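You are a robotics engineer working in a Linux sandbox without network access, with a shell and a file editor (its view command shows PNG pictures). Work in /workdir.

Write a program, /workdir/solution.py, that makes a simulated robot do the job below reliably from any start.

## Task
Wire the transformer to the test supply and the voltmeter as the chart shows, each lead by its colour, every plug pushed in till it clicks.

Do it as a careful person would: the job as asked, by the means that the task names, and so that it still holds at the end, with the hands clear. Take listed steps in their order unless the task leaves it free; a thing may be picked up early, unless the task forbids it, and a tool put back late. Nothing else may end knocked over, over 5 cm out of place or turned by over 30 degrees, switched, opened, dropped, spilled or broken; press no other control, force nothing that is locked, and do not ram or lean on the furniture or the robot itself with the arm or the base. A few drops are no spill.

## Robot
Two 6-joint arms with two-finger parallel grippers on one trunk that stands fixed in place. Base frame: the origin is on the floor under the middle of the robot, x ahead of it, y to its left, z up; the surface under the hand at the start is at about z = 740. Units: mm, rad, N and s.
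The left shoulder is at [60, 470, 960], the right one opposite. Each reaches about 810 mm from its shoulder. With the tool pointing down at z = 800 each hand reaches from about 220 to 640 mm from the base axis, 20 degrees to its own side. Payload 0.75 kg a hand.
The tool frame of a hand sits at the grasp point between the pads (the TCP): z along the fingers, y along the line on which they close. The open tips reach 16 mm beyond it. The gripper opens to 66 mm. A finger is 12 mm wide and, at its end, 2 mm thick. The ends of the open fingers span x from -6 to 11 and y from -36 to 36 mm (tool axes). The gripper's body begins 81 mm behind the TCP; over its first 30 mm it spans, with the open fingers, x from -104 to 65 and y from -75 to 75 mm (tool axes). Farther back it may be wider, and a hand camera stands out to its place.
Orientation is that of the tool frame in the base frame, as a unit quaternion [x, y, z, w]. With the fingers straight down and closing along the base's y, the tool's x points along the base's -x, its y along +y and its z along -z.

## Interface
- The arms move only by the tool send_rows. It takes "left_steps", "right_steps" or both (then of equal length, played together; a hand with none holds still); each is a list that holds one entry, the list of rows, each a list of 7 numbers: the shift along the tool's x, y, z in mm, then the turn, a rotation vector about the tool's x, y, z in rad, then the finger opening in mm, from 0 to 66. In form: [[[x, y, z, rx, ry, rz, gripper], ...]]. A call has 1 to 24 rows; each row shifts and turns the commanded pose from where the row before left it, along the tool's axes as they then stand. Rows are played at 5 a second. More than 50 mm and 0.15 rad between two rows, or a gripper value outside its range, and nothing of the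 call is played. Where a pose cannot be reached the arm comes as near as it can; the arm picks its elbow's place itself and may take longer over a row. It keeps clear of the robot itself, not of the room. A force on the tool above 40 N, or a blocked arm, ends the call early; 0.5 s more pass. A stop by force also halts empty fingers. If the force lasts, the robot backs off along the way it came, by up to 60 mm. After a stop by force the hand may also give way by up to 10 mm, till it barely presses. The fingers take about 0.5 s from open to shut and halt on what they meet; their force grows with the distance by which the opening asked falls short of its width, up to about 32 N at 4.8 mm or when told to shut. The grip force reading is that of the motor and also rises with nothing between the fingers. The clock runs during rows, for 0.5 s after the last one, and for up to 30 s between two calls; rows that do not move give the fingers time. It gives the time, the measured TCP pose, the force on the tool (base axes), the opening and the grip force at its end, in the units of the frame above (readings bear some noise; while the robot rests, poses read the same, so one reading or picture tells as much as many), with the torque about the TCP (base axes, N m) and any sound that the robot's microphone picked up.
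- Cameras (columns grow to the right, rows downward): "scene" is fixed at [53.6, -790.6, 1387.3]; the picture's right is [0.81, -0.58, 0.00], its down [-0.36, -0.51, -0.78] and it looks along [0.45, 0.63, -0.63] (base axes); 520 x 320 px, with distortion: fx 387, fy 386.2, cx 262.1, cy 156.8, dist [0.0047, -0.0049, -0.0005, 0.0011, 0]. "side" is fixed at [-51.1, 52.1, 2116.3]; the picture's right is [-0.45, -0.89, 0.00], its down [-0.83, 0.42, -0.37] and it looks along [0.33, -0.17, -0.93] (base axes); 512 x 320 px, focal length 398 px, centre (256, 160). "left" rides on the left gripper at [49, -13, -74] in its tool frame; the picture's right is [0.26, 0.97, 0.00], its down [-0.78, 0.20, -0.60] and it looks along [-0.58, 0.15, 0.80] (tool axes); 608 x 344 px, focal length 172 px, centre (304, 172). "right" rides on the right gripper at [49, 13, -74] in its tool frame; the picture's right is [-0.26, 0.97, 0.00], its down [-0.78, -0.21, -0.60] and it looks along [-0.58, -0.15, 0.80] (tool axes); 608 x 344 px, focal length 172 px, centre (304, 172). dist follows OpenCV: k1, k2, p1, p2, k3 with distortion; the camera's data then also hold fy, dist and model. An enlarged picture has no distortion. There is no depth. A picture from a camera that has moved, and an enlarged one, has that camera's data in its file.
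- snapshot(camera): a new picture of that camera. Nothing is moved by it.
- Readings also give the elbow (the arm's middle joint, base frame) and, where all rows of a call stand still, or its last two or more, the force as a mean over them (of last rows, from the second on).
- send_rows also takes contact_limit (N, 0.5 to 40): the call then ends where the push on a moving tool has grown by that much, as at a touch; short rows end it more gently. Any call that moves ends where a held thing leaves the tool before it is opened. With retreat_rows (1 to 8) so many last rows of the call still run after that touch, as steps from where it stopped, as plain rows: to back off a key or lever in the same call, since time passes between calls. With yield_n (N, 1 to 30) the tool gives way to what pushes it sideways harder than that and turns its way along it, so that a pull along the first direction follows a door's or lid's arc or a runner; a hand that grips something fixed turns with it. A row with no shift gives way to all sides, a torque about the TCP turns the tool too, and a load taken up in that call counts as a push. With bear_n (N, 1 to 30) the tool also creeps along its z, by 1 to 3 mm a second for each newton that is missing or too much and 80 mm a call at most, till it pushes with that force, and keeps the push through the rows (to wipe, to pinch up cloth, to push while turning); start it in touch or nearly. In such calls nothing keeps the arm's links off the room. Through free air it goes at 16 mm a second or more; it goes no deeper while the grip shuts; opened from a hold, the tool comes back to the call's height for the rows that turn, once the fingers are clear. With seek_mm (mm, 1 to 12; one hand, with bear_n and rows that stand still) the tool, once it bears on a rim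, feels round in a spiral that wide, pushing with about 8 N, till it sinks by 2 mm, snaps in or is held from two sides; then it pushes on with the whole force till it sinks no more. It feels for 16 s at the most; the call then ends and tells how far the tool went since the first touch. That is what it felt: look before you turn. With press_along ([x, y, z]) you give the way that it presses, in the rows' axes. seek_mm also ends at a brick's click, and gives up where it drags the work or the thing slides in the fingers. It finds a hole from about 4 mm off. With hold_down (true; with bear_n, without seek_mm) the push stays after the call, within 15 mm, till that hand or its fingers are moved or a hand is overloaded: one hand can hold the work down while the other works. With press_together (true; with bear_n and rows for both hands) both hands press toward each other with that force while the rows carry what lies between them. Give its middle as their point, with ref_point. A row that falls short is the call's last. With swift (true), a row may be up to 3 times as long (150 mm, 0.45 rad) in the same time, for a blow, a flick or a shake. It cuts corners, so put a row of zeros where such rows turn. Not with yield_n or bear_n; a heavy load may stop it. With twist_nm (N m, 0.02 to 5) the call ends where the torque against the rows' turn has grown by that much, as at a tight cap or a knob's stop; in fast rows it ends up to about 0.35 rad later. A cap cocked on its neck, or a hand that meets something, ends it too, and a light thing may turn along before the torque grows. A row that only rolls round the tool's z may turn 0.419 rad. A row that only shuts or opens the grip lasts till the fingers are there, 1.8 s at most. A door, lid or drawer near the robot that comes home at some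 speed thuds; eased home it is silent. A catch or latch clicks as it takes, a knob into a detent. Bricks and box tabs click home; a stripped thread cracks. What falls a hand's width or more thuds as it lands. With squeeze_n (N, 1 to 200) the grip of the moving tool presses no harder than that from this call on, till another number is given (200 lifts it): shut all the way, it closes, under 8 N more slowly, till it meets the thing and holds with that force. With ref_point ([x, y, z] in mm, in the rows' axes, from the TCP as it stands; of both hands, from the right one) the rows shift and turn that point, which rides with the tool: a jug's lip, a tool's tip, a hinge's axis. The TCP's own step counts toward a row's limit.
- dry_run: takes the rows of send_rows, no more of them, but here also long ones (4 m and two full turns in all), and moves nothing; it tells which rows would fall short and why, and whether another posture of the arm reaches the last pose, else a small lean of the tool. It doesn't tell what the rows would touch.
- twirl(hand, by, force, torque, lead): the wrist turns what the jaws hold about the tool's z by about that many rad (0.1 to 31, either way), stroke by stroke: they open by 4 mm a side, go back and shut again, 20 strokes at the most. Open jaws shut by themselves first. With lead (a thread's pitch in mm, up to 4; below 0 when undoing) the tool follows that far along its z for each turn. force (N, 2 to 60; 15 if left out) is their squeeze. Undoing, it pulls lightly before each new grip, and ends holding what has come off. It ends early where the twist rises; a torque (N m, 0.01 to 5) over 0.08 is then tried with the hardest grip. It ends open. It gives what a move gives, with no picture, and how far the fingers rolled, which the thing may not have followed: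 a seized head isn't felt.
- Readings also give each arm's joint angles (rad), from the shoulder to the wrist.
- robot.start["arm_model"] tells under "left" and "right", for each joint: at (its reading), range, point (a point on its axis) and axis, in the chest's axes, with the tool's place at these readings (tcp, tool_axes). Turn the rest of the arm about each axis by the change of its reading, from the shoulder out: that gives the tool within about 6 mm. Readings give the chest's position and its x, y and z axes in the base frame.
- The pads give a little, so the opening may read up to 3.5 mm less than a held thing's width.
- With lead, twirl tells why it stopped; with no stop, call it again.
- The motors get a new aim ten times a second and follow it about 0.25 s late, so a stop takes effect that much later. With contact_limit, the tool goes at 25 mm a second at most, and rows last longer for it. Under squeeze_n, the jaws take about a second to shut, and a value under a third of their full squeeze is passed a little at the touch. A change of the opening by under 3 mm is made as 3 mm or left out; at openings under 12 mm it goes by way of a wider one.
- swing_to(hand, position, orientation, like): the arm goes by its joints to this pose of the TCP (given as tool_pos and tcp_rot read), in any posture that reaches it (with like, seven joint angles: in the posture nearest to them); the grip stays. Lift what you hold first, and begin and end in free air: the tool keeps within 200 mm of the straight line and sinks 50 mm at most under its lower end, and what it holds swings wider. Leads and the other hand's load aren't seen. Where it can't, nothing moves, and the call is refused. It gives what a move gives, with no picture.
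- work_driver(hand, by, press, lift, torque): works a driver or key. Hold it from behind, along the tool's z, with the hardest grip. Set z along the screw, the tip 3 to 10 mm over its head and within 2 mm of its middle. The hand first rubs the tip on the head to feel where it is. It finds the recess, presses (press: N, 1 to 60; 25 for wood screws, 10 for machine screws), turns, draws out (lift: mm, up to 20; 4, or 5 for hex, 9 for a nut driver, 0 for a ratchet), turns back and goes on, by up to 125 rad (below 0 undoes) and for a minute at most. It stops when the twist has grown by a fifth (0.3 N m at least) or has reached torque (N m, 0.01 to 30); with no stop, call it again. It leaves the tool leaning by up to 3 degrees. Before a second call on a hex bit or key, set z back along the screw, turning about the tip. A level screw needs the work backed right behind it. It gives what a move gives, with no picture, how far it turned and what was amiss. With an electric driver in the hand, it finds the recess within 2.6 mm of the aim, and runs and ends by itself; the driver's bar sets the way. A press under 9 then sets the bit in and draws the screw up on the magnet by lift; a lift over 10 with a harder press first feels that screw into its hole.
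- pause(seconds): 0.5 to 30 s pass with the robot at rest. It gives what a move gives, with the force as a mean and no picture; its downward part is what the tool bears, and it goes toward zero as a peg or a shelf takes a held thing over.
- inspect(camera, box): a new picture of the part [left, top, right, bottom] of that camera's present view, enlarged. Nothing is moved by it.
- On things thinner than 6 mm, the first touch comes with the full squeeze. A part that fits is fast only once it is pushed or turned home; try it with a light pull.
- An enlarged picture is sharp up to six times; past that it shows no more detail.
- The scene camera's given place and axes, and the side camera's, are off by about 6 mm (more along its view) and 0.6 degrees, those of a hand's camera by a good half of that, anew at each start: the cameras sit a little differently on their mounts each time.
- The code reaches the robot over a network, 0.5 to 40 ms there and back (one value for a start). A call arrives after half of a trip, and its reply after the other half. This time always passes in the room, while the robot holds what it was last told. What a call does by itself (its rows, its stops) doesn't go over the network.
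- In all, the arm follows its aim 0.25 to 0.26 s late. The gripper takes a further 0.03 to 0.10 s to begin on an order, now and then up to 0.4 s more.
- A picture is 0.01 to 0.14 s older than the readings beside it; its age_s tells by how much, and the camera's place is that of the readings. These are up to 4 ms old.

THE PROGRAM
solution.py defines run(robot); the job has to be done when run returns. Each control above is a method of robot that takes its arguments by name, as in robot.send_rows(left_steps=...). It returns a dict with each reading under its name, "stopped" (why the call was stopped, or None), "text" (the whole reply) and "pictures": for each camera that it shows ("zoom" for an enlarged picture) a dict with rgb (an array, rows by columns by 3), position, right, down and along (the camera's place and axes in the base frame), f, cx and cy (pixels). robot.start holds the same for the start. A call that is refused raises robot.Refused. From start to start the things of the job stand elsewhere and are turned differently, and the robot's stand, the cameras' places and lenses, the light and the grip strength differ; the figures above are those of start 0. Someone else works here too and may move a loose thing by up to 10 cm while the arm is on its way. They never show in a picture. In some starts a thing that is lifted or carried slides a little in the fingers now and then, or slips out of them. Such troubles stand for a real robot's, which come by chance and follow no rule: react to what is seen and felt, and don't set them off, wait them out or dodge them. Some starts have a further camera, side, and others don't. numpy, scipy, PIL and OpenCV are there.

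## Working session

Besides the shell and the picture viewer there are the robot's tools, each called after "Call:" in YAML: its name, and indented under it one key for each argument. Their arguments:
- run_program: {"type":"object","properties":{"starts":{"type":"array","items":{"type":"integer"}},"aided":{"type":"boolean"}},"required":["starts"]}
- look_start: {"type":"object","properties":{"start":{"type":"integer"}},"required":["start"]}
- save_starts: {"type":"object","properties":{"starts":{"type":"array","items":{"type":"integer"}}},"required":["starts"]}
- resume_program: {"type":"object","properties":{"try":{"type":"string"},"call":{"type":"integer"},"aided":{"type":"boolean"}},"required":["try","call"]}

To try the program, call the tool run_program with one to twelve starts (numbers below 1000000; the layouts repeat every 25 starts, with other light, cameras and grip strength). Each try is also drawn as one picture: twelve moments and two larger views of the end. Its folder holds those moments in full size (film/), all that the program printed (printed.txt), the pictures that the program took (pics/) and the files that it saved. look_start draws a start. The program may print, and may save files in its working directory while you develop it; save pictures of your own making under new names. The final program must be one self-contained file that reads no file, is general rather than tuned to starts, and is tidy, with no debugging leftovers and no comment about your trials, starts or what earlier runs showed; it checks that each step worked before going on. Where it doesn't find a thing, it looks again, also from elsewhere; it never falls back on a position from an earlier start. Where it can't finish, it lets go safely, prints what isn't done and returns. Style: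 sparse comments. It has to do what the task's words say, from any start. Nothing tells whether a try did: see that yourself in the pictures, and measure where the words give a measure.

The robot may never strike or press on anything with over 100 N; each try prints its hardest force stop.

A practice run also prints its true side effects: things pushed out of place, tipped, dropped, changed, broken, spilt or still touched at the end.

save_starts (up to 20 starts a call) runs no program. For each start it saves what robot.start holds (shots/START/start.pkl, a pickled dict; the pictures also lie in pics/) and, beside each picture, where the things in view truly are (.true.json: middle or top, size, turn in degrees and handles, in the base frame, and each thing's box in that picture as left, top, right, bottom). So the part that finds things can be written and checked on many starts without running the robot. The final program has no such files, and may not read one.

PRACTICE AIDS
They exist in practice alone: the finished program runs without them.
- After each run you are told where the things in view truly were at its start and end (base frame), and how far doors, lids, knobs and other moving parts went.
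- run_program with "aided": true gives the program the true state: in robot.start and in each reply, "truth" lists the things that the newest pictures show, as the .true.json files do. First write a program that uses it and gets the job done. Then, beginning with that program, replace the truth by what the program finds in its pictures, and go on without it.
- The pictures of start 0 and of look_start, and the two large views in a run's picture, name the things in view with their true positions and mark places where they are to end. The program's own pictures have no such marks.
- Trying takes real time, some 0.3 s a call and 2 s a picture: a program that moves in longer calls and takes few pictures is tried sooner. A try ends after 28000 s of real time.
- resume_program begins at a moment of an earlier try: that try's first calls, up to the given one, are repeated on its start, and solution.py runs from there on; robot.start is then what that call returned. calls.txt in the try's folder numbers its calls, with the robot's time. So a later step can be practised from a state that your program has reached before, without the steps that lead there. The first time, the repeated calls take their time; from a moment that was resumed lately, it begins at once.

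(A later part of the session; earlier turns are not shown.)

```bash
cd /workdir; cp dev/final_a.py solution.py; cat dev/src/s1_geom.py dev/src/s2_view.py
```

```text
"""Wire the transformer to the test supply and the voltmeter.

Work is done in the bench frame: the origin lies on the table under the middle of the
transformer's panel, x runs into the panels, y to the left, z up.
"""
import itertools

import cv2
import numpy as np
from scipy.ndimage import gaussian_filter1d
from scipy.spatial.transform import Rotation

CHART = {
    'brown': ('supply L', 'primary 230 V'),
    'blue': ('supply N', 'primary 0'),
    'green': ('supply earth', 'transformer earth'),
    'black': ('voltmeter COM', 'secondary 0'),
    'red': ('voltmeter V', 'secondary 24 V'),
}

# Instrument fronts: socket -> (instrument, y)
SOCKETS = {
    'supply L': ('supply', 255.8), 'supply N': ('supply', 217.8), 'supply earth': ('supply', 179.9),
    'transformer earth': ('transformer', 95.), 'primary 0': ('transformer', 59.),
    'primary 230 V': ('transformer', 23.), 'secondary 0': ('transformer', -23.),
    'secondary 12 V': ('transformer', -59.), 'secondary 24 V': ('transformer', -95.),
    'voltmeter COM': ('voltmeter', -182.), 'voltmeter V': ('voltmeter', -222.),
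}
WANTED = {socket: colour for colour, sockets in CHART.items() for socket in sockets}
GROUPS = (('voltmeter V', 'voltmeter COM'), ('secondary 24 V', 'secondary 0'),
          ('primary 230 V', 'primary 0', 'transformer earth'), ('supply earth', 'supply N', 'supply L'))
SOCKET_Z = 48.
TABLE_Z = 740.

# Plug, along its axis from the front of its body
PIN, BODY, CONE, FLAT = 13.3, 30., 9.3, 6.47
CORD = 290.

X, Y, Z = np.eye(3)
rng = np.random.default_rng(0)


def rx(a):
    c, s = np.cos(a), np.sin(a)
    return np.array([[1, 0, 0], [0, c, -s], [0, s, c]])


def ry(a):
    c, s = np.cos(a), np.sin(a)
    return np.array([[c, 0, s], [0, 1, 0], [-s, 0, c]])


def rz(a):
    c, s = np.cos(a), np.sin(a)
    return np.array([[c, -s, 0], [s, c, 0], [0, 0, 1]])


def rot(v):
    return Rotation.from_rotvec(v).as_matrix()


def rotvec(R):
    return Rotation.from_matrix(R).as_rotvec()


def norm(v):
    return np.linalg.norm(v, axis=-1)


def unit(v):
    return v / (norm(v)[..., None] + 1e-12)


def ramp(x, lo, hi):
    return np.clip((x - lo) / (hi - lo), 0, 1)


def wrap(a):
    return (a + np.pi) % (2 * np.pi) - np.pi


def depth_in(outline, point):
    """How far a point of the plane lies within the hull of these points."""
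    return cv2.pointPolygonTest(cv2.convexHull(np.float32(outline)), tuple(map(float, point)), True)


def hand_axes(tilt, yaw=0., roll=0.):
    """Fingers down and leaning forward by tilt, the camera in front (degrees)."""
    tilt, yaw, roll = np.radians([tilt, yaw, roll])
    return rz(yaw) @ rx(roll) @ ry(np.pi - tilt) @ rz(np.pi)


# ---------------------------------------------------------------- pictures

# A finger in tool axes, y counted outward from its pad
FINGER_TIP = np.array([[8.5, 0, 16], [8.5, 2.7, 16], [-1, 0, 16], [-1, 2.7, 16],
                       [20, 0, -38], [20, 24, -38], [-20, 0, -38], [-20, 24, -38]])
FINGER_ROOT = np.array([[x, y, z] for x, z in ((21, -38), (31, -49), (29, -60), (22, -70),
                                               (-24, -58), (-20, -38)) for y in (0, 26)])


def finger(points, gap, side):
    return (points + [0, gap / 2, 0]) * [1, side, 1]


def sample(image, uv):
    shape = uv.shape[:-1]
    uv = uv.reshape(-1, shape[-1], 2).astype(np.float32)
    out = cv2.remap(image, uv, None, cv2.INTER_LINEAR, borderMode=cv2.BORDER_REPLICATE)
    return out.reshape(shape + image.shape[2:])


class View:
    """A hand camera's picture; t and R place the camera (right, down, along)."""

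    def __init__(self, picture, t, R):
        self.rgb = picture['rgb'].astype(np.float32)
        self.gray = self.rgb.mean(2)
        self.f = picture['f']
        self.c = np.array([picture['cx'], picture['cy']]) - .5
        self.t, self.R = t, R
        self.mask = np.zeros(self.gray.shape, np.uint8)
        self.mask[2:-2, 2:-2] = 1

    def project(self, P, t=None, R=None):
        t, R = (self.t, self.R) if t is None else (t, R)
        d = (P - t[..., None, :]) @ R
        return self.c + self.f * d[..., :2] / np.maximum(d[..., 2:], 1)

    def ray(self, uv):
        return unit(self.R @ np.r_[(uv - self.c) / self.f, 1])

    def move(self, x):
        self.t, self.R = self.t + x[3:], rot(x[:3]) @ self.R

    def hide(self, P, margin=0.):
        """Mask out the convex hull of these points."""
        if ((P - self.t) @ self.R[:, 2]).min() < 3:
            return
        hull = cv2.convexHull(np.clip(self.project(P), -3e4, 3e4).round().astype(np.int32))
        cv2.fillConvexPoly(self.mask, hull, 0)
        cv2.polylines(self.mask, [hull], True, 0, max(1, int(2 * margin * self.f)))

    def shows(self, uv):
        rows, cols = self.mask.shape
        return self.mask[np.clip(uv[..., 1], 0, rows - 1).astype(int),
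                         np.clip(uv[..., 0], 0, cols - 1).astype(int)] > 0


def image_normals(view, P, T, N):
    """Pixels of edge points P with tangents T, their normals towards N, and px/mm across."""
    uv = view.project(P)
    n = unit(view.project(P + .1 * T) - uv)[:, ::-1] * [1, -1]
    scale = 10 * (n * (view.project(P + .1 * N) - uv)).sum(1)
    return uv, n * np.where(scale < 0, -1, 1)[:, None], abs(scale)


def profiles(image, uv, n, reach):
    at = np.arange(-reach - 6, reach + 6.1, .5)
    line = uv[:, None] + at[:, None] * n[:, None]
    along = (n[:, ::-1] * [1, -1])[:, None]
    return at, sum(sample(image, line + k * along) for k in (-1, 0, 1)) / 3


def peaks(at, response, reach):
    """Place and height of the best peak near the middle of each profile."""
    i = np.arange(len(response))
    j = (response * np.exp(-.5 * (at / reach) ** 2))[:, 12:-12].argmax(1) + 12
    for _ in range(2):
        j = j + (response[i, j + 1] > response[i, j]) - (response[i, j - 1] > response[i, j])
    a, b, c = response[i, j - 1], response[i, j], response[i, j + 1]
    return at[j] + .5 * np.clip(.5 * (a - c) / np.minimum(a - 2 * b + c, -1e-6), -1, 1), b


def search(score, cov, rounds, first=1200):
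    """Cross-entropy search for the best score(samples, round) under a Gaussian prior."""
    mean, spread, prior = np.zeros(len(cov)), cov, np.linalg.inv(cov)
    for k in range(rounds):
        xs = mean + rng.standard_normal((first if k < 2 else 400, len(cov))) @ np.linalg.cholesky(spread).T
        s = score(xs, k)
        best = np.argsort(.003 * ((xs @ prior) * xs).sum(1) - s)[:35]
        mean, spread = xs[best].mean(0), 1.6 * np.cov(xs[best].T) + .08 * spread
    return mean, s[best].mean()


class Edges:
    """Points on known edges: steps from dark to bright along N, or bright ridges."""

    def __init__(self):
        self.P, self.T, self.N = np.zeros((3, 0, 3))
        self.step, self.weight, self.part = np.zeros(0, bool), np.zeros(0), np.zeros(0, str)

    def add(self, P, T, N, step, weight, part):
        for name, value in dict(P=P, T=T + 0 * P, N=N + 0 * P, step=[step] * len(P),
                                weight=[weight] * len(P), part=[part] * len(P)).items():
            setattr(self, name, np.concatenate([getattr(self, name), value]))

    def line(self, a, b, N, count, part='', step=True, weight=1.):
        a, b = np.array(a, float), np.array(b, float)
        self.add(a + np.outer((np.arange(count) + .5) / count, b - a), unit(b - a), N, step, weight, part)

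    def ring(self, centre, radius, count, part, step=False):
        a = np.arange(count) * 2 * np.pi / count
        N = np.c_[0 * a, np.cos(a), np.sin(a)]
        self.add(centre + radius * N, np.cross(X, N), N, step, 1., part)

    def only(self, chosen):
        e = Edges()
        vars(e).update({name: value[chosen] for name, value in vars(self).items()})
        return e

    def slide(self, view, reach):
        """Turn the view by the picture shift that lays these edges best on the picture's."""
        uv, n, scale = image_normals(view, self.P, self.T, self.N)
        ok = view.shows(uv)
        if ok.sum() < 30:
            return
        uv, n, s = uv[ok], n[ok], max(1., .4 * np.median(scale[ok]))
        gy, gx = np.gradient(cv2.GaussianBlur(np.log(view.gray + 15), (0, 0), s))
        (gxy, gxx), gyy = np.gradient(gx), np.gradient(gy)[0]
        at = np.arange(-reach, reach + .1, max(.8 * s, reach / 25))
        shifts = np.stack(np.meshgrid(at, at), -1).reshape(-1, 1, 2)
        slope = (sample(np.dstack([gx, gy]), uv + shifts) * n).sum(-1)
        bend = (sample(np.dstack([gxx, 2 * gxy, gyy]), uv + shifts)
                * np.c_[n[:, 0] ** 2, n[:, 0] * n[:, 1], n[:, 1] ** 2]).sum(-1)
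        fit = np.tanh(np.where(self.step[ok], 6 * s * slope, -12 * s * s * bend)).sum(1)
        view.move(np.r_[np.cross(view.ray(uv.mean(0) + shifts[fit.argmax(), 0]), view.ray(uv.mean(0))), 0, 0, 0])

    def fit(self, view, cov, reaches=(6, 5, 4, 3, 2.5, 2)):
        """Move the view onto the edges. Returns the points that fit, those in sight, the information."""
        prior, x = np.linalg.inv(cov), np.zeros(6)
        steps = np.diag([1e-4] * 3 + [1e-2] * 3)
        for reach in reaches:
            uv, n, scale = image_normals(view, self.P, self.T, self.N)
            seen = view.shows(uv)
            if seen.sum() < 12:
                return seen & False, seen, np.zeros((6, 6))
            at, values = profiles(view.gray, uv, n, reach)
            s = 2 * max(1., .3 * np.median(scale[seen]))
            d, height = peaks(at, np.where(self.step[:, None], s * gaussian_filter1d(values, s, order=1),
                                           -s * s * gaussian_filter1d(values, s, order=2)), reach)
            ok, found = seen & (height > 2) & (abs(d) < reach), uv + d[:, None] * n
            for _ in range(3):
                uv = view.project(self.P)
                r = ((found - uv) * n).sum(1)
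                moved = view.project(self.P, view.t + steps[:, 3:], rot(steps[:, :3]) @ view.R)
                J = (((moved - uv) * n).sum(-1) / steps.sum(1)[:, None]).T
                w = 4 * ok * self.weight / (1 + (4 * r / reach) ** 2) ** 2
                H = J.T @ (J * w[:, None])
                dx = np.linalg.solve(H + prior, J.T @ (w * r) - prior @ x)
                x += dx
                view.move(dx)
        return ok & (abs(r) < 1.2), seen, H


def finger_edges(gap):
    e = Edges()
    for side in (-1, 1):
        for a, b, N, count in (((8.73, 3.14, 15), (15.9, 16.93, -19), X, 14),
                               ((-1.18, .13, 15), (-13.27, 3.47, -19), -X, 14),
                               ((5.7, .12, 16.15), (-.8, .1, 16), Z, 8)):
            e.line(*finger(np.array([a, b]), gap, side), N, count)
    return e


def panel_edges():
    e = Edges()
    radius = {'supply': 8.14, 'transformer': 8.82, 'voltmeter': 8.58}
    for part, y in SOCKETS.values():
        e.ring(np.array([0, y, SOCKET_Z]), radius[part], 36, part, step=part == 'supply')
        e.ring(np.array([-.4, y, SOCKET_Z]), 2.54, 18, part)
    e.line((0, 0, 26), (0, 0, 78), Y, 16, 'transformer', step=False)
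    e.line((.84, 110, 1.1), (.84, -110, 1.1), -Z, 36, 'transformer', weight=.3)
    for y, N in ((-157.8, -Y), (-246.3, Y)):
        e.line((0, y, 77), (0, y, 131), N, 12, 'voltmeter')
    for z, N in ((75.7, Z), (134.4, -Z)):
        e.line((0, -162, z), (0, -244, z), N, 16, 'voltmeter')
    e.line((.63, -160, 1.6), (.63, -248, 1.6), -Z, 16, 'voltmeter', weight=.3)
    for y, N in ((281.2, -Y), (154.3, Y)):
        e.line((.3, y, 7), (.3, y, 109), N, 16, 'supply', weight=.3)
    for z, N in ((2, Z), (114.8, -Z)):
        e.line((.3, 275, z), (.3, 158, z), N, 18, 'supply', weight=.3)
    return e


def panel_sketch():
    """The fronts' rough colours at 1 px/mm, and where the sketch holds."""
    image, known = np.zeros((165, 580, 3), np.float32), np.zeros((165, 580), np.float32)
    for y0, y1, z0, z1, colour in (
            (285, -260, -14, 0, (130, 145, 115)), (281, 154, 0, 113, (165, 160, 145)),
            (116, -116, 0, 92, (135, 70, 25)), (-152, -252, 0, 135, (35, 38, 33)),
            (-158, -246, 74, 132, (170, 165, 150)), (275, 160, 96, 106, (110, 108, 100)),
            (78, 8, 72, 83, (165, 130, 100)), (-14, -104, 72, 83, (165, 130, 100)),
            (112, -110, 56, 66, (150, 100, 65)), (-164, -244, 13, 21, (95, 95, 90)),
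            (-170, -228, 56, 66, (75, 75, 70))):
        image[150 - z1:150 - z0, 300 - y0:300 - y1] = colour
        known[150 - z1:150 - z0, 300 - y0:300 - y1] = 1
    for _, y in SOCKETS.values():
        cv2.circle(image, (int(300 - y), int(152 - SOCKET_Z)), 8, (45, 48, 45), -1)
    cv2.circle(image, (125, 66), 11, (50, 35, 32), -1)
    return image, known


def match_sketch(view, cov, width=300):
    """Move the view so that the fronts' colours lie roughly right. Returns the correlation."""
    def features(rgb):
        log = np.log(rgb + 12).astype(np.float32)
        return np.dstack([log.mean(2), 2.4 * (log[..., 0] - log[..., 1])])

    image, known = panel_sketch()
    known[:, :300 - width] = known[:, 300 + width:] = 0
    sketch, picture = features(image) * known[..., None], features(view.rgb)
    r, c = np.nonzero(known)
    P = np.c_[0 * r, 299.5 - c, 151.5 - r].astype(np.float32)
    seen = np.nonzero(view.shows(view.project(P)))[0]
    if len(seen) < 3000:
        return 0.
    k = rng.choice(seen, 450, replace=False)
    r, c, P = r[k], c[k], P[k]
    scale = view.f / norm(P - view.t).mean()
    blurs = (8, 7, 5, 4, 4, 3, 3, 2, 2, 2, 1.5, 1.5)

    def score(xs, k):
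        a = cv2.GaussianBlur(sketch, (0, 0), blurs[k])[r, c] / cv2.GaussianBlur(known, (0, 0), blurs[k])[r, c, None]
        uv = view.project(P, (view.t + xs[:, 3:]).astype(np.float32), (rot(xs[:, :3]) @ view.R).astype(np.float32))
        b = sample(cv2.GaussianBlur(picture, (0, 0), .7 * blurs[k] * scale), uv)
        w = view.shows(uv)[..., None].astype(np.float32)
        n = w.sum(1, keepdims=True) + 1e-3
        a, b = ((v - (v * w).sum(1, keepdims=True) / n) * w for v in (a, b))
        return ((a * b).sum((1, 2)) / np.sqrt((a * a).sum((1, 2)) * (b * b).sum((1, 2)) + 1e-6)
                * np.minimum(1, n[:, 0, 0] / 330))

    x, value = search(score, cov, len(blurs), 2000)
    view.move(x)
    return value
```

```bash
cd /workdir; cat dev/src/s3_plug.py dev/src/s5_plan.py
```

```text
# ---------------------------------------------------------------- plugs

HUES = {'green': -133, 'blue': 120}


def table_colour(view):
    v, u = np.mgrid[4:view.mask.shape[0]:8, 4:view.mask.shape[1]:8]
    uv = np.c_[u.ravel(), v.ravel()]
    d = np.c_[(uv - view.c) / view.f, np.ones(len(uv))] @ view.R.T
    P = view.t - d * view.t[2] / np.minimum(d[:, 2:], -1e-3)
    rgb = view.rgb[uv[:, 1], uv[:, 0]]
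    ok = (view.shows(uv) & (P[:, 0] > -300) & (P[:, 0] < -3) & (abs(P[:, 1]) < 550)
          & (rgb.min(1) > .65 * rgb.max(1)) & (rgb.max(1) > 60))
    if ok.sum() < 30:
        return np.array([150., 158., 137.])
    level = rgb[ok].mean(1)
    return np.median(rgb[ok] / level[:, None], 0) * np.percentile(level, 60)


def likeness(rgb, colour):
    """How much each pixel, given relative to the table's colour, looks like this lead."""
    top = rgb.max(-1)
    a, b = ((rgb[..., k] - rgb[..., 1]) / (top + .1) for k in (0, 2))
    chroma = np.hypot(a, b)
    if colour == 'black':
        # Shadows keep the table's tint; the plug does not, save on its darkest facets.
        tint = a + .6 * b + .25 * ramp(top, .27, .14)
        return ramp(chroma, .27, .17) * ramp(tint, -.045, .025) * ramp(top - .3 * ramp(tint, 0, .08), .7, .35)
    hue = np.degrees(np.arctan2(b, a))
    # Bright light pales brown toward red's hue, but red is then the stronger colour.
    redder = hue + 13 + 28 * (np.clip(chroma, .42, .75) - .42)
    if colour == 'red':
        return ramp(chroma, .12, .28) * ramp(redder, -3, 3) * ramp(hue, 30, 15)
    if colour == 'brown':
        return ramp(chroma, .12, .25) * ramp(redder, 3, -3) * ramp(hue, -72, -59)
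    return ramp(chroma, .12, .28) * ramp(abs(hue - HUES[colour]), 26, 16)


class Plug:
    """A plug's pose: p is the middle of the body's front, A's first column the pin's way."""

    def __init__(self, colour, p, A):
        self.colour, self.p, self.A = colour, p, A
        self.score = self.fit = self.crowd = 0.

    @property
    def axis(self):
        return self.A[:, 0]

    @property
    def yaw(self):
        return np.degrees(np.arctan2(self.axis[1], self.axis[0]))

    def at(self, s):
        return self.p + np.multiply.outer(s, self.axis)

    def into(self, p, R):
        return Plug(self.colour, R.T @ (self.p - p), R.T @ self.A)

    def out_of(self, p, R):
        return Plug(self.colour, R @ self.p + p, R @ self.A)

    def moved(self, x):
        """Turned and shifted in its own axes, about the middle of the body."""
        A = self.A @ rot(x[:3])
        return Plug(self.colour, self.at(-BODY / 2) + self.A @ x[3:] + BODY / 2 * A[:, 0], A)

    def hull(self, radius=7.5, ends=(1, -BODY - CONE)):
        return np.array([self.p + self.A @ [s, radius * np.cos(a), radius * np.sin(a)]
                         for s in ends for a in np.arange(8) * np.pi / 4])

    def plausible(self):
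        return self.score > .45 and self.fit > .55 or self.score > .72 and self.fit > .25


def plug_pattern():
    """Points (along, across) on and beside a plug, with weights for its colour."""
    body = np.linspace(-BODY + 2.5, -2.5, 7)
    groups = (([(s, w) for s in body for w in (-4.7, -1.7, 1.7, 4.7)], .8),
              ([(-BODY - s, 0) for s in (2, 5, 8, 11)], .2),
              ([(s, w) for s in body for w in (-9, 9)], -.5),
              ([(s, w) for s in (2.5, 5) for w in (-4.5, 4.5)], -.3),
              ([(s, 0) for s in (4, 7, 10)], -.1),
              ([(-BODY - s, w) for s in (3, 6) for w in (-6.5, 6.5)], -.2))
    return (np.array([p for points, _ in groups for p in points]),
            np.array([w / len(points) for points, w in groups for _ in points]))


PATTERN, PATTERN_WEIGHT = plug_pattern()
MAP_X, MAP_Y, MAP_STEP = -276., -620., 1.5
MAP_POINTS = np.stack(np.meshgrid(MAP_X + MAP_STEP * np.arange(330), MAP_Y + MAP_STEP * np.arange(827),
                                  [FLAT], indexing='ij'), -1)[:, :, 0].astype(np.float32)


def top_view(view):
    """The picture laid out on the table, in units of the table's colour, and its px/mm there."""
    uv = view.project(MAP_POINTS, view.t.astype(np.float32), view.R.astype(np.float32))
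    ray = MAP_POINTS - view.t
    depth = np.maximum(ray @ view.R[:, 2], 1)
    detail = view.f / depth * view.t[2] / norm(ray) * view.shows(uv)
    return sample(view.rgb, uv) / table_colour(view).astype(np.float32), detail


def lying_plugs(rgb, known, colour, least=.52):
    """Plugs of one colour in a top view, the best first."""
    rows, cols = np.nonzero(known)
    if not len(rows):
        return []
    window = np.s_[rows.min():rows.max() + 1, cols.min():cols.max() + 1]
    like = np.where(known, likeness(rgb, colour), .35)[window].astype(np.float32)
    best, way = np.zeros_like(like), np.zeros_like(like)
    for yaw in np.radians(np.arange(0, 360, 10)):
        kernel = np.zeros((41, 41), np.float32)
        at = ((PATTERN + [BODY / 2, 0]) @ rz(yaw)[:2, :2].T / MAP_STEP + 20).round().astype(int)
        np.add.at(kernel, tuple(at.T), PATTERN_WEIGHT)
        value = cv2.filter2D(like, -1, kernel)
        way[value > best] = yaw
        best = np.maximum(best, value)
    best *= known[window]
    plugs = []
    while best.max() > least and len(plugs) < 5:
        i, j = np.unravel_index(best.argmax(), best.shape)
        A = rz(way[i, j])
        plugs.append(Plug(colour, MAP_POINTS[window][i, j] + BODY / 2 * A[:, 0], A))
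        cv2.circle(best, (int(j), int(i)), 7, 0, -1)
        ends = [(int(j + s * A[1, 0]), int(i + s * A[0, 0])) for s in (-16, 12)]
        cv2.line(best, *ends, 0, 9)
    return plugs


def thin_and_dark(rgb):
    top = rgb.max(-1) + .01
    return ramp(top / cv2.morphologyEx(top, cv2.MORPH_CLOSE, np.ones((7, 7))), .75, .55)


def cord_pixels(rgb, colour):
    """Where a top view shows this lead. A black cord is too thin for its tint to tell."""
    like = likeness(rgb, colour)
    if colour == 'black':
        like = np.maximum(like, thin_and_dark(rgb) * ramp(np.ptp(rgb, axis=-1) / (rgb.max(-1) + .11), .25, .15))
    return like > .4


def on_map(image, P):
    return sample(image, ((np.atleast_2d(P)[:, 1::-1] - [MAP_Y, MAP_X]) / MAP_STEP)[None])[0]


def along_cord(cord, plug, step=5.):
    """Places on a plug's cord: (the place, the plug as it would lie with the cord straight)."""
    like = cv2.GaussianBlur(cord.astype(np.float32), (0, 0), 1.)
    paths, ways, scores = plug.at(-BODY - CONE)[None, None], np.radians([plug.yaw + 180]), np.zeros(1)
    for _ in range(36):
        turns = np.tile(np.radians([-22, -10, 0, 10, 22]), len(ways))
        paths, ways = paths.repeat(5, 0), ways.repeat(5) + turns
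        ends = paths[:, -1] + step * np.c_[np.cos(ways), np.sin(ways), 0 * ways]
        scores = scores.repeat(5) + on_map(like, ends) - 1.5 * turns ** 2
        cells = np.c_[ends[:, :2] / 2, ways / .15].round()
        order = np.argsort(-scores)
        best = order[np.sort(np.unique(cells[order], axis=0, return_index=True)[1])[:400]]
        paths, ways, scores = np.concatenate([paths, ends[:, None]], 1)[best], ways[best], scores[best]
    path, places = paths[0], []
    seen = on_map(like, path) > .35
    for k in range(2, len(path) - 1):
        if k > 11 and not seen[k - 12:k].any():
            break
        if seen[k - 1:k + 2].all():
            way, place = unit(path[k - 1] - path[k + 1]), -BODY - CONE - k * step
            places.append((place, Plug(plug.colour, path[k] - place * way, rz(np.arctan2(way[1], way[0])))))
    return places


def onto_cord(cord, plug, place):
    """Shift the plug sideways till that place lies on the cord. None if no cord is near."""
    like = cv2.GaussianBlur(cord.astype(np.float32), (0, 0), 1.)
    options = [plug.moved(np.array([0, 0, 0, 0, t, 0])) for t in sorted(range(-10, 11), key=abs)]
    values = [on_map(like, option.at(place + np.arange(-8, 9, 2))).mean() for option in options]
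    return options[np.argmax(values)] if max(values) > .3 else None


def patch(view, plug, along, across, height):
    """A level piece of the picture in a plug's axes, relative to the table's colour, and where it is seen."""
    uv = view.project(plug.at(along)[:, None] + np.outer(across, plug.A[:, 1]) + height * Z)
    return cv2.GaussianBlur(sample(view.rgb, uv), (0, 0), .5) / table_colour(view), view.shows(uv)


def crowding(view, plug):
    """How much of the ground on which the fingers would come down is taken by cords (0 to 1)."""
    across = np.arange(-24, 24.1, 1.5)
    rgb, seen = patch(view, plug, np.arange(-34, -9, 1.5), across, -3)
    likes = [likeness(rgb, colour) for colour in CHART if colour != 'black']
    if plug.colour != 'black':
        likes.append(likeness(rgb, 'black') * thin_and_dark(rgb))
    return ramp((np.max(likes, 0) * seen)[:, abs(abs(across) - 11.5) < 3.6].mean(), .04, .2)


def cord_in_grip(view, plug):
    """Whether another lead runs through between the fingers that hold this plug."""
    rgb, seen = patch(view, plug, np.arange(-40, -23), np.arange(-8, 8.1, .5), 7)
    # In the fingers' shade, neither black nor the two reddish leads can be told apart.
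    alike = {plug.colour, 'black'} | ({'red', 'brown'} if plug.colour in ('red', 'brown') else set())
    rows = seen.all(1)
    return rows.sum() > 6 and any((cv2.blur(likeness(rgb, colour), (4, 1))[rows, 2:-2] > .6).any(1).mean() > .85
                                  for colour in set(CHART) - alike)


def plug_outline(plug, eye):
    """Edge points in the plug's axes as seen from eye."""
    eye = plug.A.T @ (eye - plug.p)
    a = (np.arange(8) + .5) * np.pi / 4
    corner = FLAT / np.cos(np.pi / 8) * np.c_[0 * a, np.cos(a), np.sin(a)]
    face = np.c_[0 * a, np.cos(a - np.pi / 8), np.sin(a - np.pi / 8)]
    lit = (face @ eye - FLAT) / norm(eye) > .14
    across = unit(np.cross(X, eye))
    e = Edges()
    for k in range(8):
        c, d = corner[k], corner[k - 1]
        if lit[k] != lit[(k + 1) % 8]:
            e.line(c - 1.5 * X, c - (BODY - 3) * X, c, 20, 'side')
        elif lit[k] and min(unit(eye) @ face[k], unit(eye) @ face[(k + 1) % 8]) > .35:
            e.line(c - 1.5 * X, c - (BODY - 1.5) * X, across, 10, 'facet', weight=.5)
        for s, way, cover, part in ((0, 1, 2.8, 'front'), (-BODY, -1, 4.8, 'rear')):
            if lit[k] != (way * (eye[0] - s) > 0):
                for u in (.2, .4, .6, .8):
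                    P = .94 * (d + u * (c - d)) + s * X
                    if abs(P @ across) > cover:
                        e.add(P[None], unit(c - d), way * X, True, 1.5, part)
    for side in (-1, 1):
        w = side * across
        e.line(3 * X + 1.7 * w, (PIN - 2.5) * X + 1.7 * w, w, 8, 'pin', weight=.5)
    e.line(PIN * X - .5 * across, PIN * X + .5 * across, X, 3, 'tip')
    return e


def outline_in(view, plug):
    e = plug_outline(plug, view.t)
    return e, *image_normals(view, plug.p + e.P @ plug.A.T, e.T @ plug.A.T, e.N @ plug.A.T)[:2]


def fit_plug(view, plug, sigma, like=None):
    """The plug's pose that fits the picture, near the given one. sigma: degrees, mm in its axes."""
    sigma = np.r_[np.radians(sigma[:3]), sigma[3:]]
    rgb = view.rgb / table_colour(view).astype(np.float32)
    if like is None:
        like = likeness(cv2.GaussianBlur(rgb, (0, 0), .8), plug.colour)
    like = np.where(view.mask, like, .4).astype(np.float32)
    scale = view.f / ((plug.at(-BODY / 2) - view.t) @ view.R[:, 2])
    outline, _, normals = outline_in(view, plug)
    share = dict(side=.25, facet=0, front=.3, rear=.05, pin=.15, tip=.1)
    if not view.shows(view.project(plug.at(np.array([0., 6.])))).any():
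        share['rear'] = .3
    weight = np.array([share[part] / (outline.part == part).sum() for part in outline.part])

    def colour_score(xs, blur):
        axis = rot(xs[:, :3])[:, :, 0] @ plug.A.T
        middle = plug.at(-BODY / 2) + xs[:, 3:] @ plug.A.T
        across = unit(np.cross(axis, view.t - middle))
        P = middle[:, None] + (PATTERN[:, :1] + BODY / 2) * axis[:, None] + PATTERN[:, 1:] * across[:, None]
        return sample(cv2.GaussianBlur(like, (0, 0), blur), view.project(P)) @ PATTERN_WEIGHT

    def score(xs, k):
        blur = max(1., scale * .75 ** k * 1.6)
        gy, gx = np.gradient(cv2.GaussianBlur(np.log(rgb + .15), (0, 0), blur), axis=(0, 1))
        P = (outline.P + BODY / 2 * X) @ rot(xs[:, :3]).transpose(0, 2, 1) + xs[:, None, 3:]
        uv = view.project(plug.at(-BODY / 2) + P @ plug.A.T)
        slope = norm(sample(gx, uv) * normals[:, :1] + sample(gy, uv) * normals[:, 1:])
        return colour_score(xs, 1.5 * blur) + np.where(view.shows(uv), np.tanh(4 * blur * slope), .3) @ weight

    x, _ = search(score, np.diag(sigma ** 2), 7, 1000)
    x[0] = 0
    steps = np.diag([1e-4] * 3 + [1e-2] * 3)
    for reach in (1.5, 1., .7, .5, .4):
        reach = max(2., np.round(2 * reach * scale) / 2)
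        e, uv, n = outline_in(view, plug.moved(x))
        at, values = profiles(np.dstack([rgb, like]), uv, n, reach)
        slope = norm(gaussian_filter1d(values[..., :3], 2, 1, order=1))
        drop = ramp(-gaussian_filter1d(values[..., 3], 4, 1, order=1), 0, .05)
        rim = np.isin(e.part, ('side', 'front', 'rear'))
        d, height = peaks(at, slope * np.where(rim[:, None], .25 + .75 * drop, 1), reach)
        d += peaks(*rebase(at, slope, d), 1.)[0]
        found = uv + d[:, None] * n
        seen = view.shows(uv + 2 * n)
        ok = seen & (height > .012) & (abs(d) < reach)
        for _ in range(3):
            poses = [plug.moved(x + step) for step in np.r_[np.zeros((1, 6)), steps]]
            uvs = np.array([view.project(q.p + e.P @ q.A.T) for q in poses])
            r = ((found - uvs[0]) * n).sum(1)
            J = (((uvs[1:] - uvs[0]) * n).sum(-1) / steps.sum(1)[:, None]).T
            w = ok * e.weight / (1 + (2.5 * r / reach) ** 2) ** 2
            H = J.T @ (J * w[:, None]) + np.diag(sigma ** -2.)
            x += np.linalg.solve(H, J.T @ (w * r) - x / sigma ** 2)
    fitted, good = plug.moved(x), ok & (abs(r) < 1.3)
    fitted.score = float(colour_score(x[None], scale * .7)[0])
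    groups = (('side',), ('front',), ('pin', 'tip')) if seen[e.part == 'front'].any() else (('side',), ('rear',))
    fitted.fit = np.mean([good[k].sum() / max(3, seen[k].sum()) for k in (np.isin(e.part, g) for g in groups)])
    fitted.debug = dict(found=found, uv=uvs[0], ok=ok, r=r, n=n, e=e, H=H, x=x, like=like)  # DEV
    return fitted


def socket_empty(view, seat):
    """Whether the bright ring round the socket's hole is to be seen."""
    circle = np.array([rx(a) @ Y for a in np.arange(16) * np.pi / 8])
    shifts = np.array(list(itertools.product([-.4], *2 * [np.arange(-1.5, 1.6, .25)])))[:, None]
    hole, ring, face = (sample(view.gray, view.project(seat.p + (shifts + radius * circle) @ seat.A.T)) + 5
                        for radius in (1, 2.54, 4.2))
    return np.median(ring / np.maximum(hole, face), 1).max() > 1.4


def plug_in_socket(view, seat):
    """The plug that stands in this seat, judged by its rear half, or None."""
    mask, best = view.mask.copy(), None
    rgb = cv2.GaussianBlur(view.rgb / table_colour(view), (0, 0), .8)
    tint = (rgb[..., ::2] - rgb[..., 1:2]) / (rgb.max(-1, keepdims=True) + .1)
    like = likeness(rgb, seat.colour)
    body = view.project(seat.at(np.linspace(-27, -12, 9))[:, None] + np.outer((-3, 0, 3), Y))
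    if sample(like, body).mean() < .1:
        return None
    like = np.maximum(like, ramp(norm(tint - np.median(sample(tint, body), (0, 1))), .1, .05))
    for gap in (.5, 4, 7.5, 11):
        guess = Plug(seat.colour, seat.at(-gap), seat.A)
        view.hide(guess.hull(11, (PIN + 2, -6)))
        plug = fit_plug(view, guess, [1, 2, 2, 1.2, 1, .7], like)
        view.mask = mask.copy()
        plug.score = sample(like, view.project(plug.at(np.linspace(-26, -4, 23)))[None]).mean()
        if plug.score > .5 and plug.fit > (best.fit + .15 if best else .35):
            best = plug
    return best


def rebase(at, response, centre):
    """Short pieces of the profiles round the given places."""
    near = np.arange(-7, 7.1, .5)
    return near, np.array([np.interp(c + near, at, line) for c, line in zip(centre, response)])

# ---------------------------------------------------------------- clearances and grasps

def box_points(x, y, z, spacing=16):
    """Points along the edges of a box."""
    axes = [np.linspace(a, b, int(abs(b - a) / spacing) + 2) for a, b in (x, y, z)]
    P = np.stack(np.meshgrid(*axes), -1).reshape(-1, 3)
    return P[sum(np.isin(P[:, k], ends) * 1 for k, ends in enumerate((x, y, z))) >= 2]


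HAND_BODY = np.vstack([box_points((-35, 35), (-75, 75), (-111, -81)),
                       box_points((-110, -40), (-26, 26), (-152, -81)),
                       box_points((35, 68), (-30, 30), (-111, -66)),
                       box_points((-42, 42), (-45, 45), (-240, -111), 30)])
FINGER_BODY = np.vstack([np.linspace(FINGER_TIP[:4], FINGER_TIP[4:], 9).reshape(-1, 3), FINGER_ROOT])
# The supply, its knob, the voltmeter, the chart's stand
FIXTURES = np.array([[[0, 154, -9], [160, 282, 116]], [[-15, 160, 70], [0, 190, 101]],
                     [[0, -254, -9], [90, -150, 139]], [[150, -330, -9], [400, 330, 520]]], float)
PLATFORM_FRONT, PLATFORM_TOP = 172., 835.


def bounds(P):
    return np.array([P.min(0), P.max(0)])


class Bench:
    """The instruments. The transformer stands loose: p and A place it."""

    def __init__(self, p, A):
        self.p, self.A = p, A
        self.edges = e = panel_edges()
        k = e.part == 'transformer'
        e.P[k], e.T[k], e.N[k] = e.P[k] @ A.T + p, e.T[k] @ A.T, e.N[k] @ A.T
        slices = [box_points((0, 136), (y, y + 59), (-9, 107), 500) for y in range(-120, 110, 59)]
        self.boxes = np.array([*(bounds(P @ A.T + p) for P in slices), *FIXTURES])

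    def seat(self, socket):
        """The plug that belongs in this socket, as it stands when it is home."""
        part, y = SOCKETS[socket]
        plug = Plug(WANTED[socket], np.array([0, y, SOCKET_Z]), np.eye(3))
        return plug.out_of(self.p, self.A) if part == 'transformer' else plug

    def refitted(self, view):
        """The bench with the transformer where this view shows it, or None if it isn't found."""
        t, R, edges = view.t, view.R, panel_edges().only(self.edges.part == 'transformer')
        for shift, turn in ((4, .03), (15, .08), (45, .2), (45, .2)):
            view.t, view.R = self.A.T @ (t - self.p), self.A.T @ R
            G = np.c_[turn * np.r_[Z, np.cross(Z, view.t - 68 * X)], shift * np.eye(6)[:, 3:5]]
            cov = G @ G.T + np.diag(POSE_SIGMA ** 2)
            match_sketch(view, cov, 118)
            ok, seen, _ = edges.fit(view, cov, (10, 8, 6, 4, 3, 2))
            print('  transformer', ok.sum(), seen.sum())  # DEV
            if ok.sum() > max(70, .6 * seen.sum()):
                turn = R @ view.R.T
                return Bench((t + turn @ (SOCKET_Z * Z - view.t)) * [1, 1, 0], rz(rotvec(turn)[2]))
        return None


def hanging_cord(seats):
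    """Roughly where a lead's cord hangs, with one or both of its plugs in."""
    u = np.pi / 2 * (1 - np.cos(np.linspace(0, np.pi, 50)))[:, None]
    a, b = seats[0].at(-40), seats[-1].at(-40)
    depth, bow = np.sqrt(CORD ** 2 - norm(b - a) ** 2) / 2, abs(np.sin(u))
    return a + (1 - np.cos(u)) / 2 * (b - a) - depth * bow ** .6 * X - 42 * bow ** .85 * Z


def hand_points(gap):
    return np.vstack([HAND_BODY, finger(FINGER_BODY, gap, 1), finger(FINGER_BODY, gap, -1)])


def box_distance(P, boxes):
    out = np.maximum(boxes[:, None, 0] - P, P - boxes[:, None, 1])
    return (norm(np.maximum(out, 0)) + np.minimum(out.max(-1), 0)).min()


def clearance(arm, q, gap, boxes):
    """How far the hand stays from the boxes, the table and the robot's own stand."""
    p, R = arm.pose(q)
    P = p + hand_points(gap) @ R.T
    base = P - arm.cal[6:9]
    radius = norm(base[:, :2] - arm.shoulder[:2])
    own = min(np.maximum(base[:, 0] - PLATFORM_FRONT, base[:, 2] - PLATFORM_TOP).min(),
              np.maximum(radius - 120, base[:, 2] - 870).min(), (radius - 85).min())
    return min(box_distance(P, boxes), own - 12, P[:len(HAND_BODY), 2].min() - 10)


def strain(q):
    """How awkward a posture is; infinite where it is not to be used."""
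    room = np.minimum(q - LOW, HIGH - q)
    if room.min() < .05 or q[2] < .85 or abs(q[4]) < .16:
        return np.inf
    return 12 * max(0, 1.4 - q[2]) ** 2 + 8 * max(0, .35 - abs(q[4])) + 6 * max(0, .2 - room[3:].min())


def posture(arm, p, R, forward=True):
    """The least awkward posture for a pose. The wrist keeps to one winding, so cords don't twist."""
    options = [q for q in arm.solutions(p, R) if not forward or arm.sign * (q[3] + q[5]) > 0]
    q = min(options, key=lambda q: strain(q) + (0 if forward else abs(q[3])), default=None)
    return q if q is not None and strain(q) < np.inf else None


def stroke(arm, p, R, shift, gap, boxes, margin, forward=True):
    """The first posture and the cost of coming straight to a pose from p + shift, or None."""
    qs = [posture(arm, p, R, forward)]
    if qs[0] is None:
        return None
    for u in (.5, 1):
        q = arm.nearest(p + u * shift, R, qs[-1])
        if q is None or strain(q) == np.inf or abs(q - qs[-1]).max() > .7:
            return None
        qs.append(q)
    room = min(clearance(arm, q, gap, boxes) for q in qs[::2])
    if room < margin:
        return None
    return qs[-1], max(map(strain, qs)) + .15 * max(0, margin + 8 - room)


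HOVER, STANDOFF = 68., 40.


class Grasp:
    """A way to take a lying plug: the hand's tilt, its turn off the plug's axis, the place held."""

    def __init__(self, arm, tilt, skew=0., place=-22., forward=True):
        self.arm, self.tilt, self.skew, self.place, self.forward = arm, tilt, skew, place, forward
        self.by_cord = place < -BODY
        self.gaps = (.5, 6.) if self.by_cord else (10.5, 13.2)
        self.opening = 26. if abs(skew) <= 25 else 32.

    def pose(self, plug):
        R = hand_axes(self.tilt, plug.yaw + self.skew + (0 if self.forward else 180))
        height = (0 if self.by_cord else 1.2) - (FINGER_TIP[:4] @ R[2]).min()
        tip, way = np.array([3.75, 0, 16]), unit(np.array([.07, 0, 1]))
        pad = R @ (tip + way * (FLAT - height - R[2] @ tip) / (R[2] @ way))
        return np.r_[plug.at(self.place)[:2] - pad[:2], height], R

    def approach(self, plug, boxes, margin):
        p, R = self.pose(plug)
        return stroke(self.arm, p, R, -HOVER * R[:, 2], self.opening, boxes, margin, self.forward)

    def brushing(self, plug, cord):
        """How much the fingers would press on this cord as they come down (0 to 1)."""
        p, R = self.pose(plug)
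        x, y, z = ((cord - p) @ R).T
        rise = np.clip(16 - z, 0, 55)
        return ramp(np.minimum(5 + .28 * rise - abs(x - 2), self.opening / 2 + 3 + .39 * rise - abs(y)).max(), -8, 12)

    def obstruction(self, plug, cords):
        """The cost of the hanging cords. The plug's own, when pressed, swings the plug away."""
        return sum((5 if colour == plug.colour else 1.5) * self.brushing(plug, cord) for colour, cord in cords.items())

    def square(self, tilt=None):
        return Grasp(self.arm, self.tilt if tilt is None else tilt, 0, self.place, self.forward)

    def held(self, colour=''):
        """Where the plug should lie in the tool's axes once the fingers have shut on it."""
        plug = Plug(colour, FLAT * Z, np.eye(3))
        return plug.into(*self.square().pose(plug))


def holding(held, front, A):
    """The tool's pose that puts the held plug's front there with these axes."""
    R = A @ held.A.T
    return front - R @ held.p, R


def insertions(arm, held, seat, boxes, margin):
    """Ways to push the held plug home, the best first: (cost, the plug's axes, posture at the stand-off)."""
    found = []
    for roll in np.radians(np.arange(-20, 41, 5)) * -arm.sign:
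        A = seat.A @ rx(roll)
        way = stroke(arm, *holding(held, seat.p, A), -STANDOFF * seat.axis, 20, boxes, margin)
        if way:
            found.append((way[1] + 2.5 * roll ** 2 + .5 * abs(roll), A, way[0]))
    return sorted(found, key=lambda f: f[0])
```

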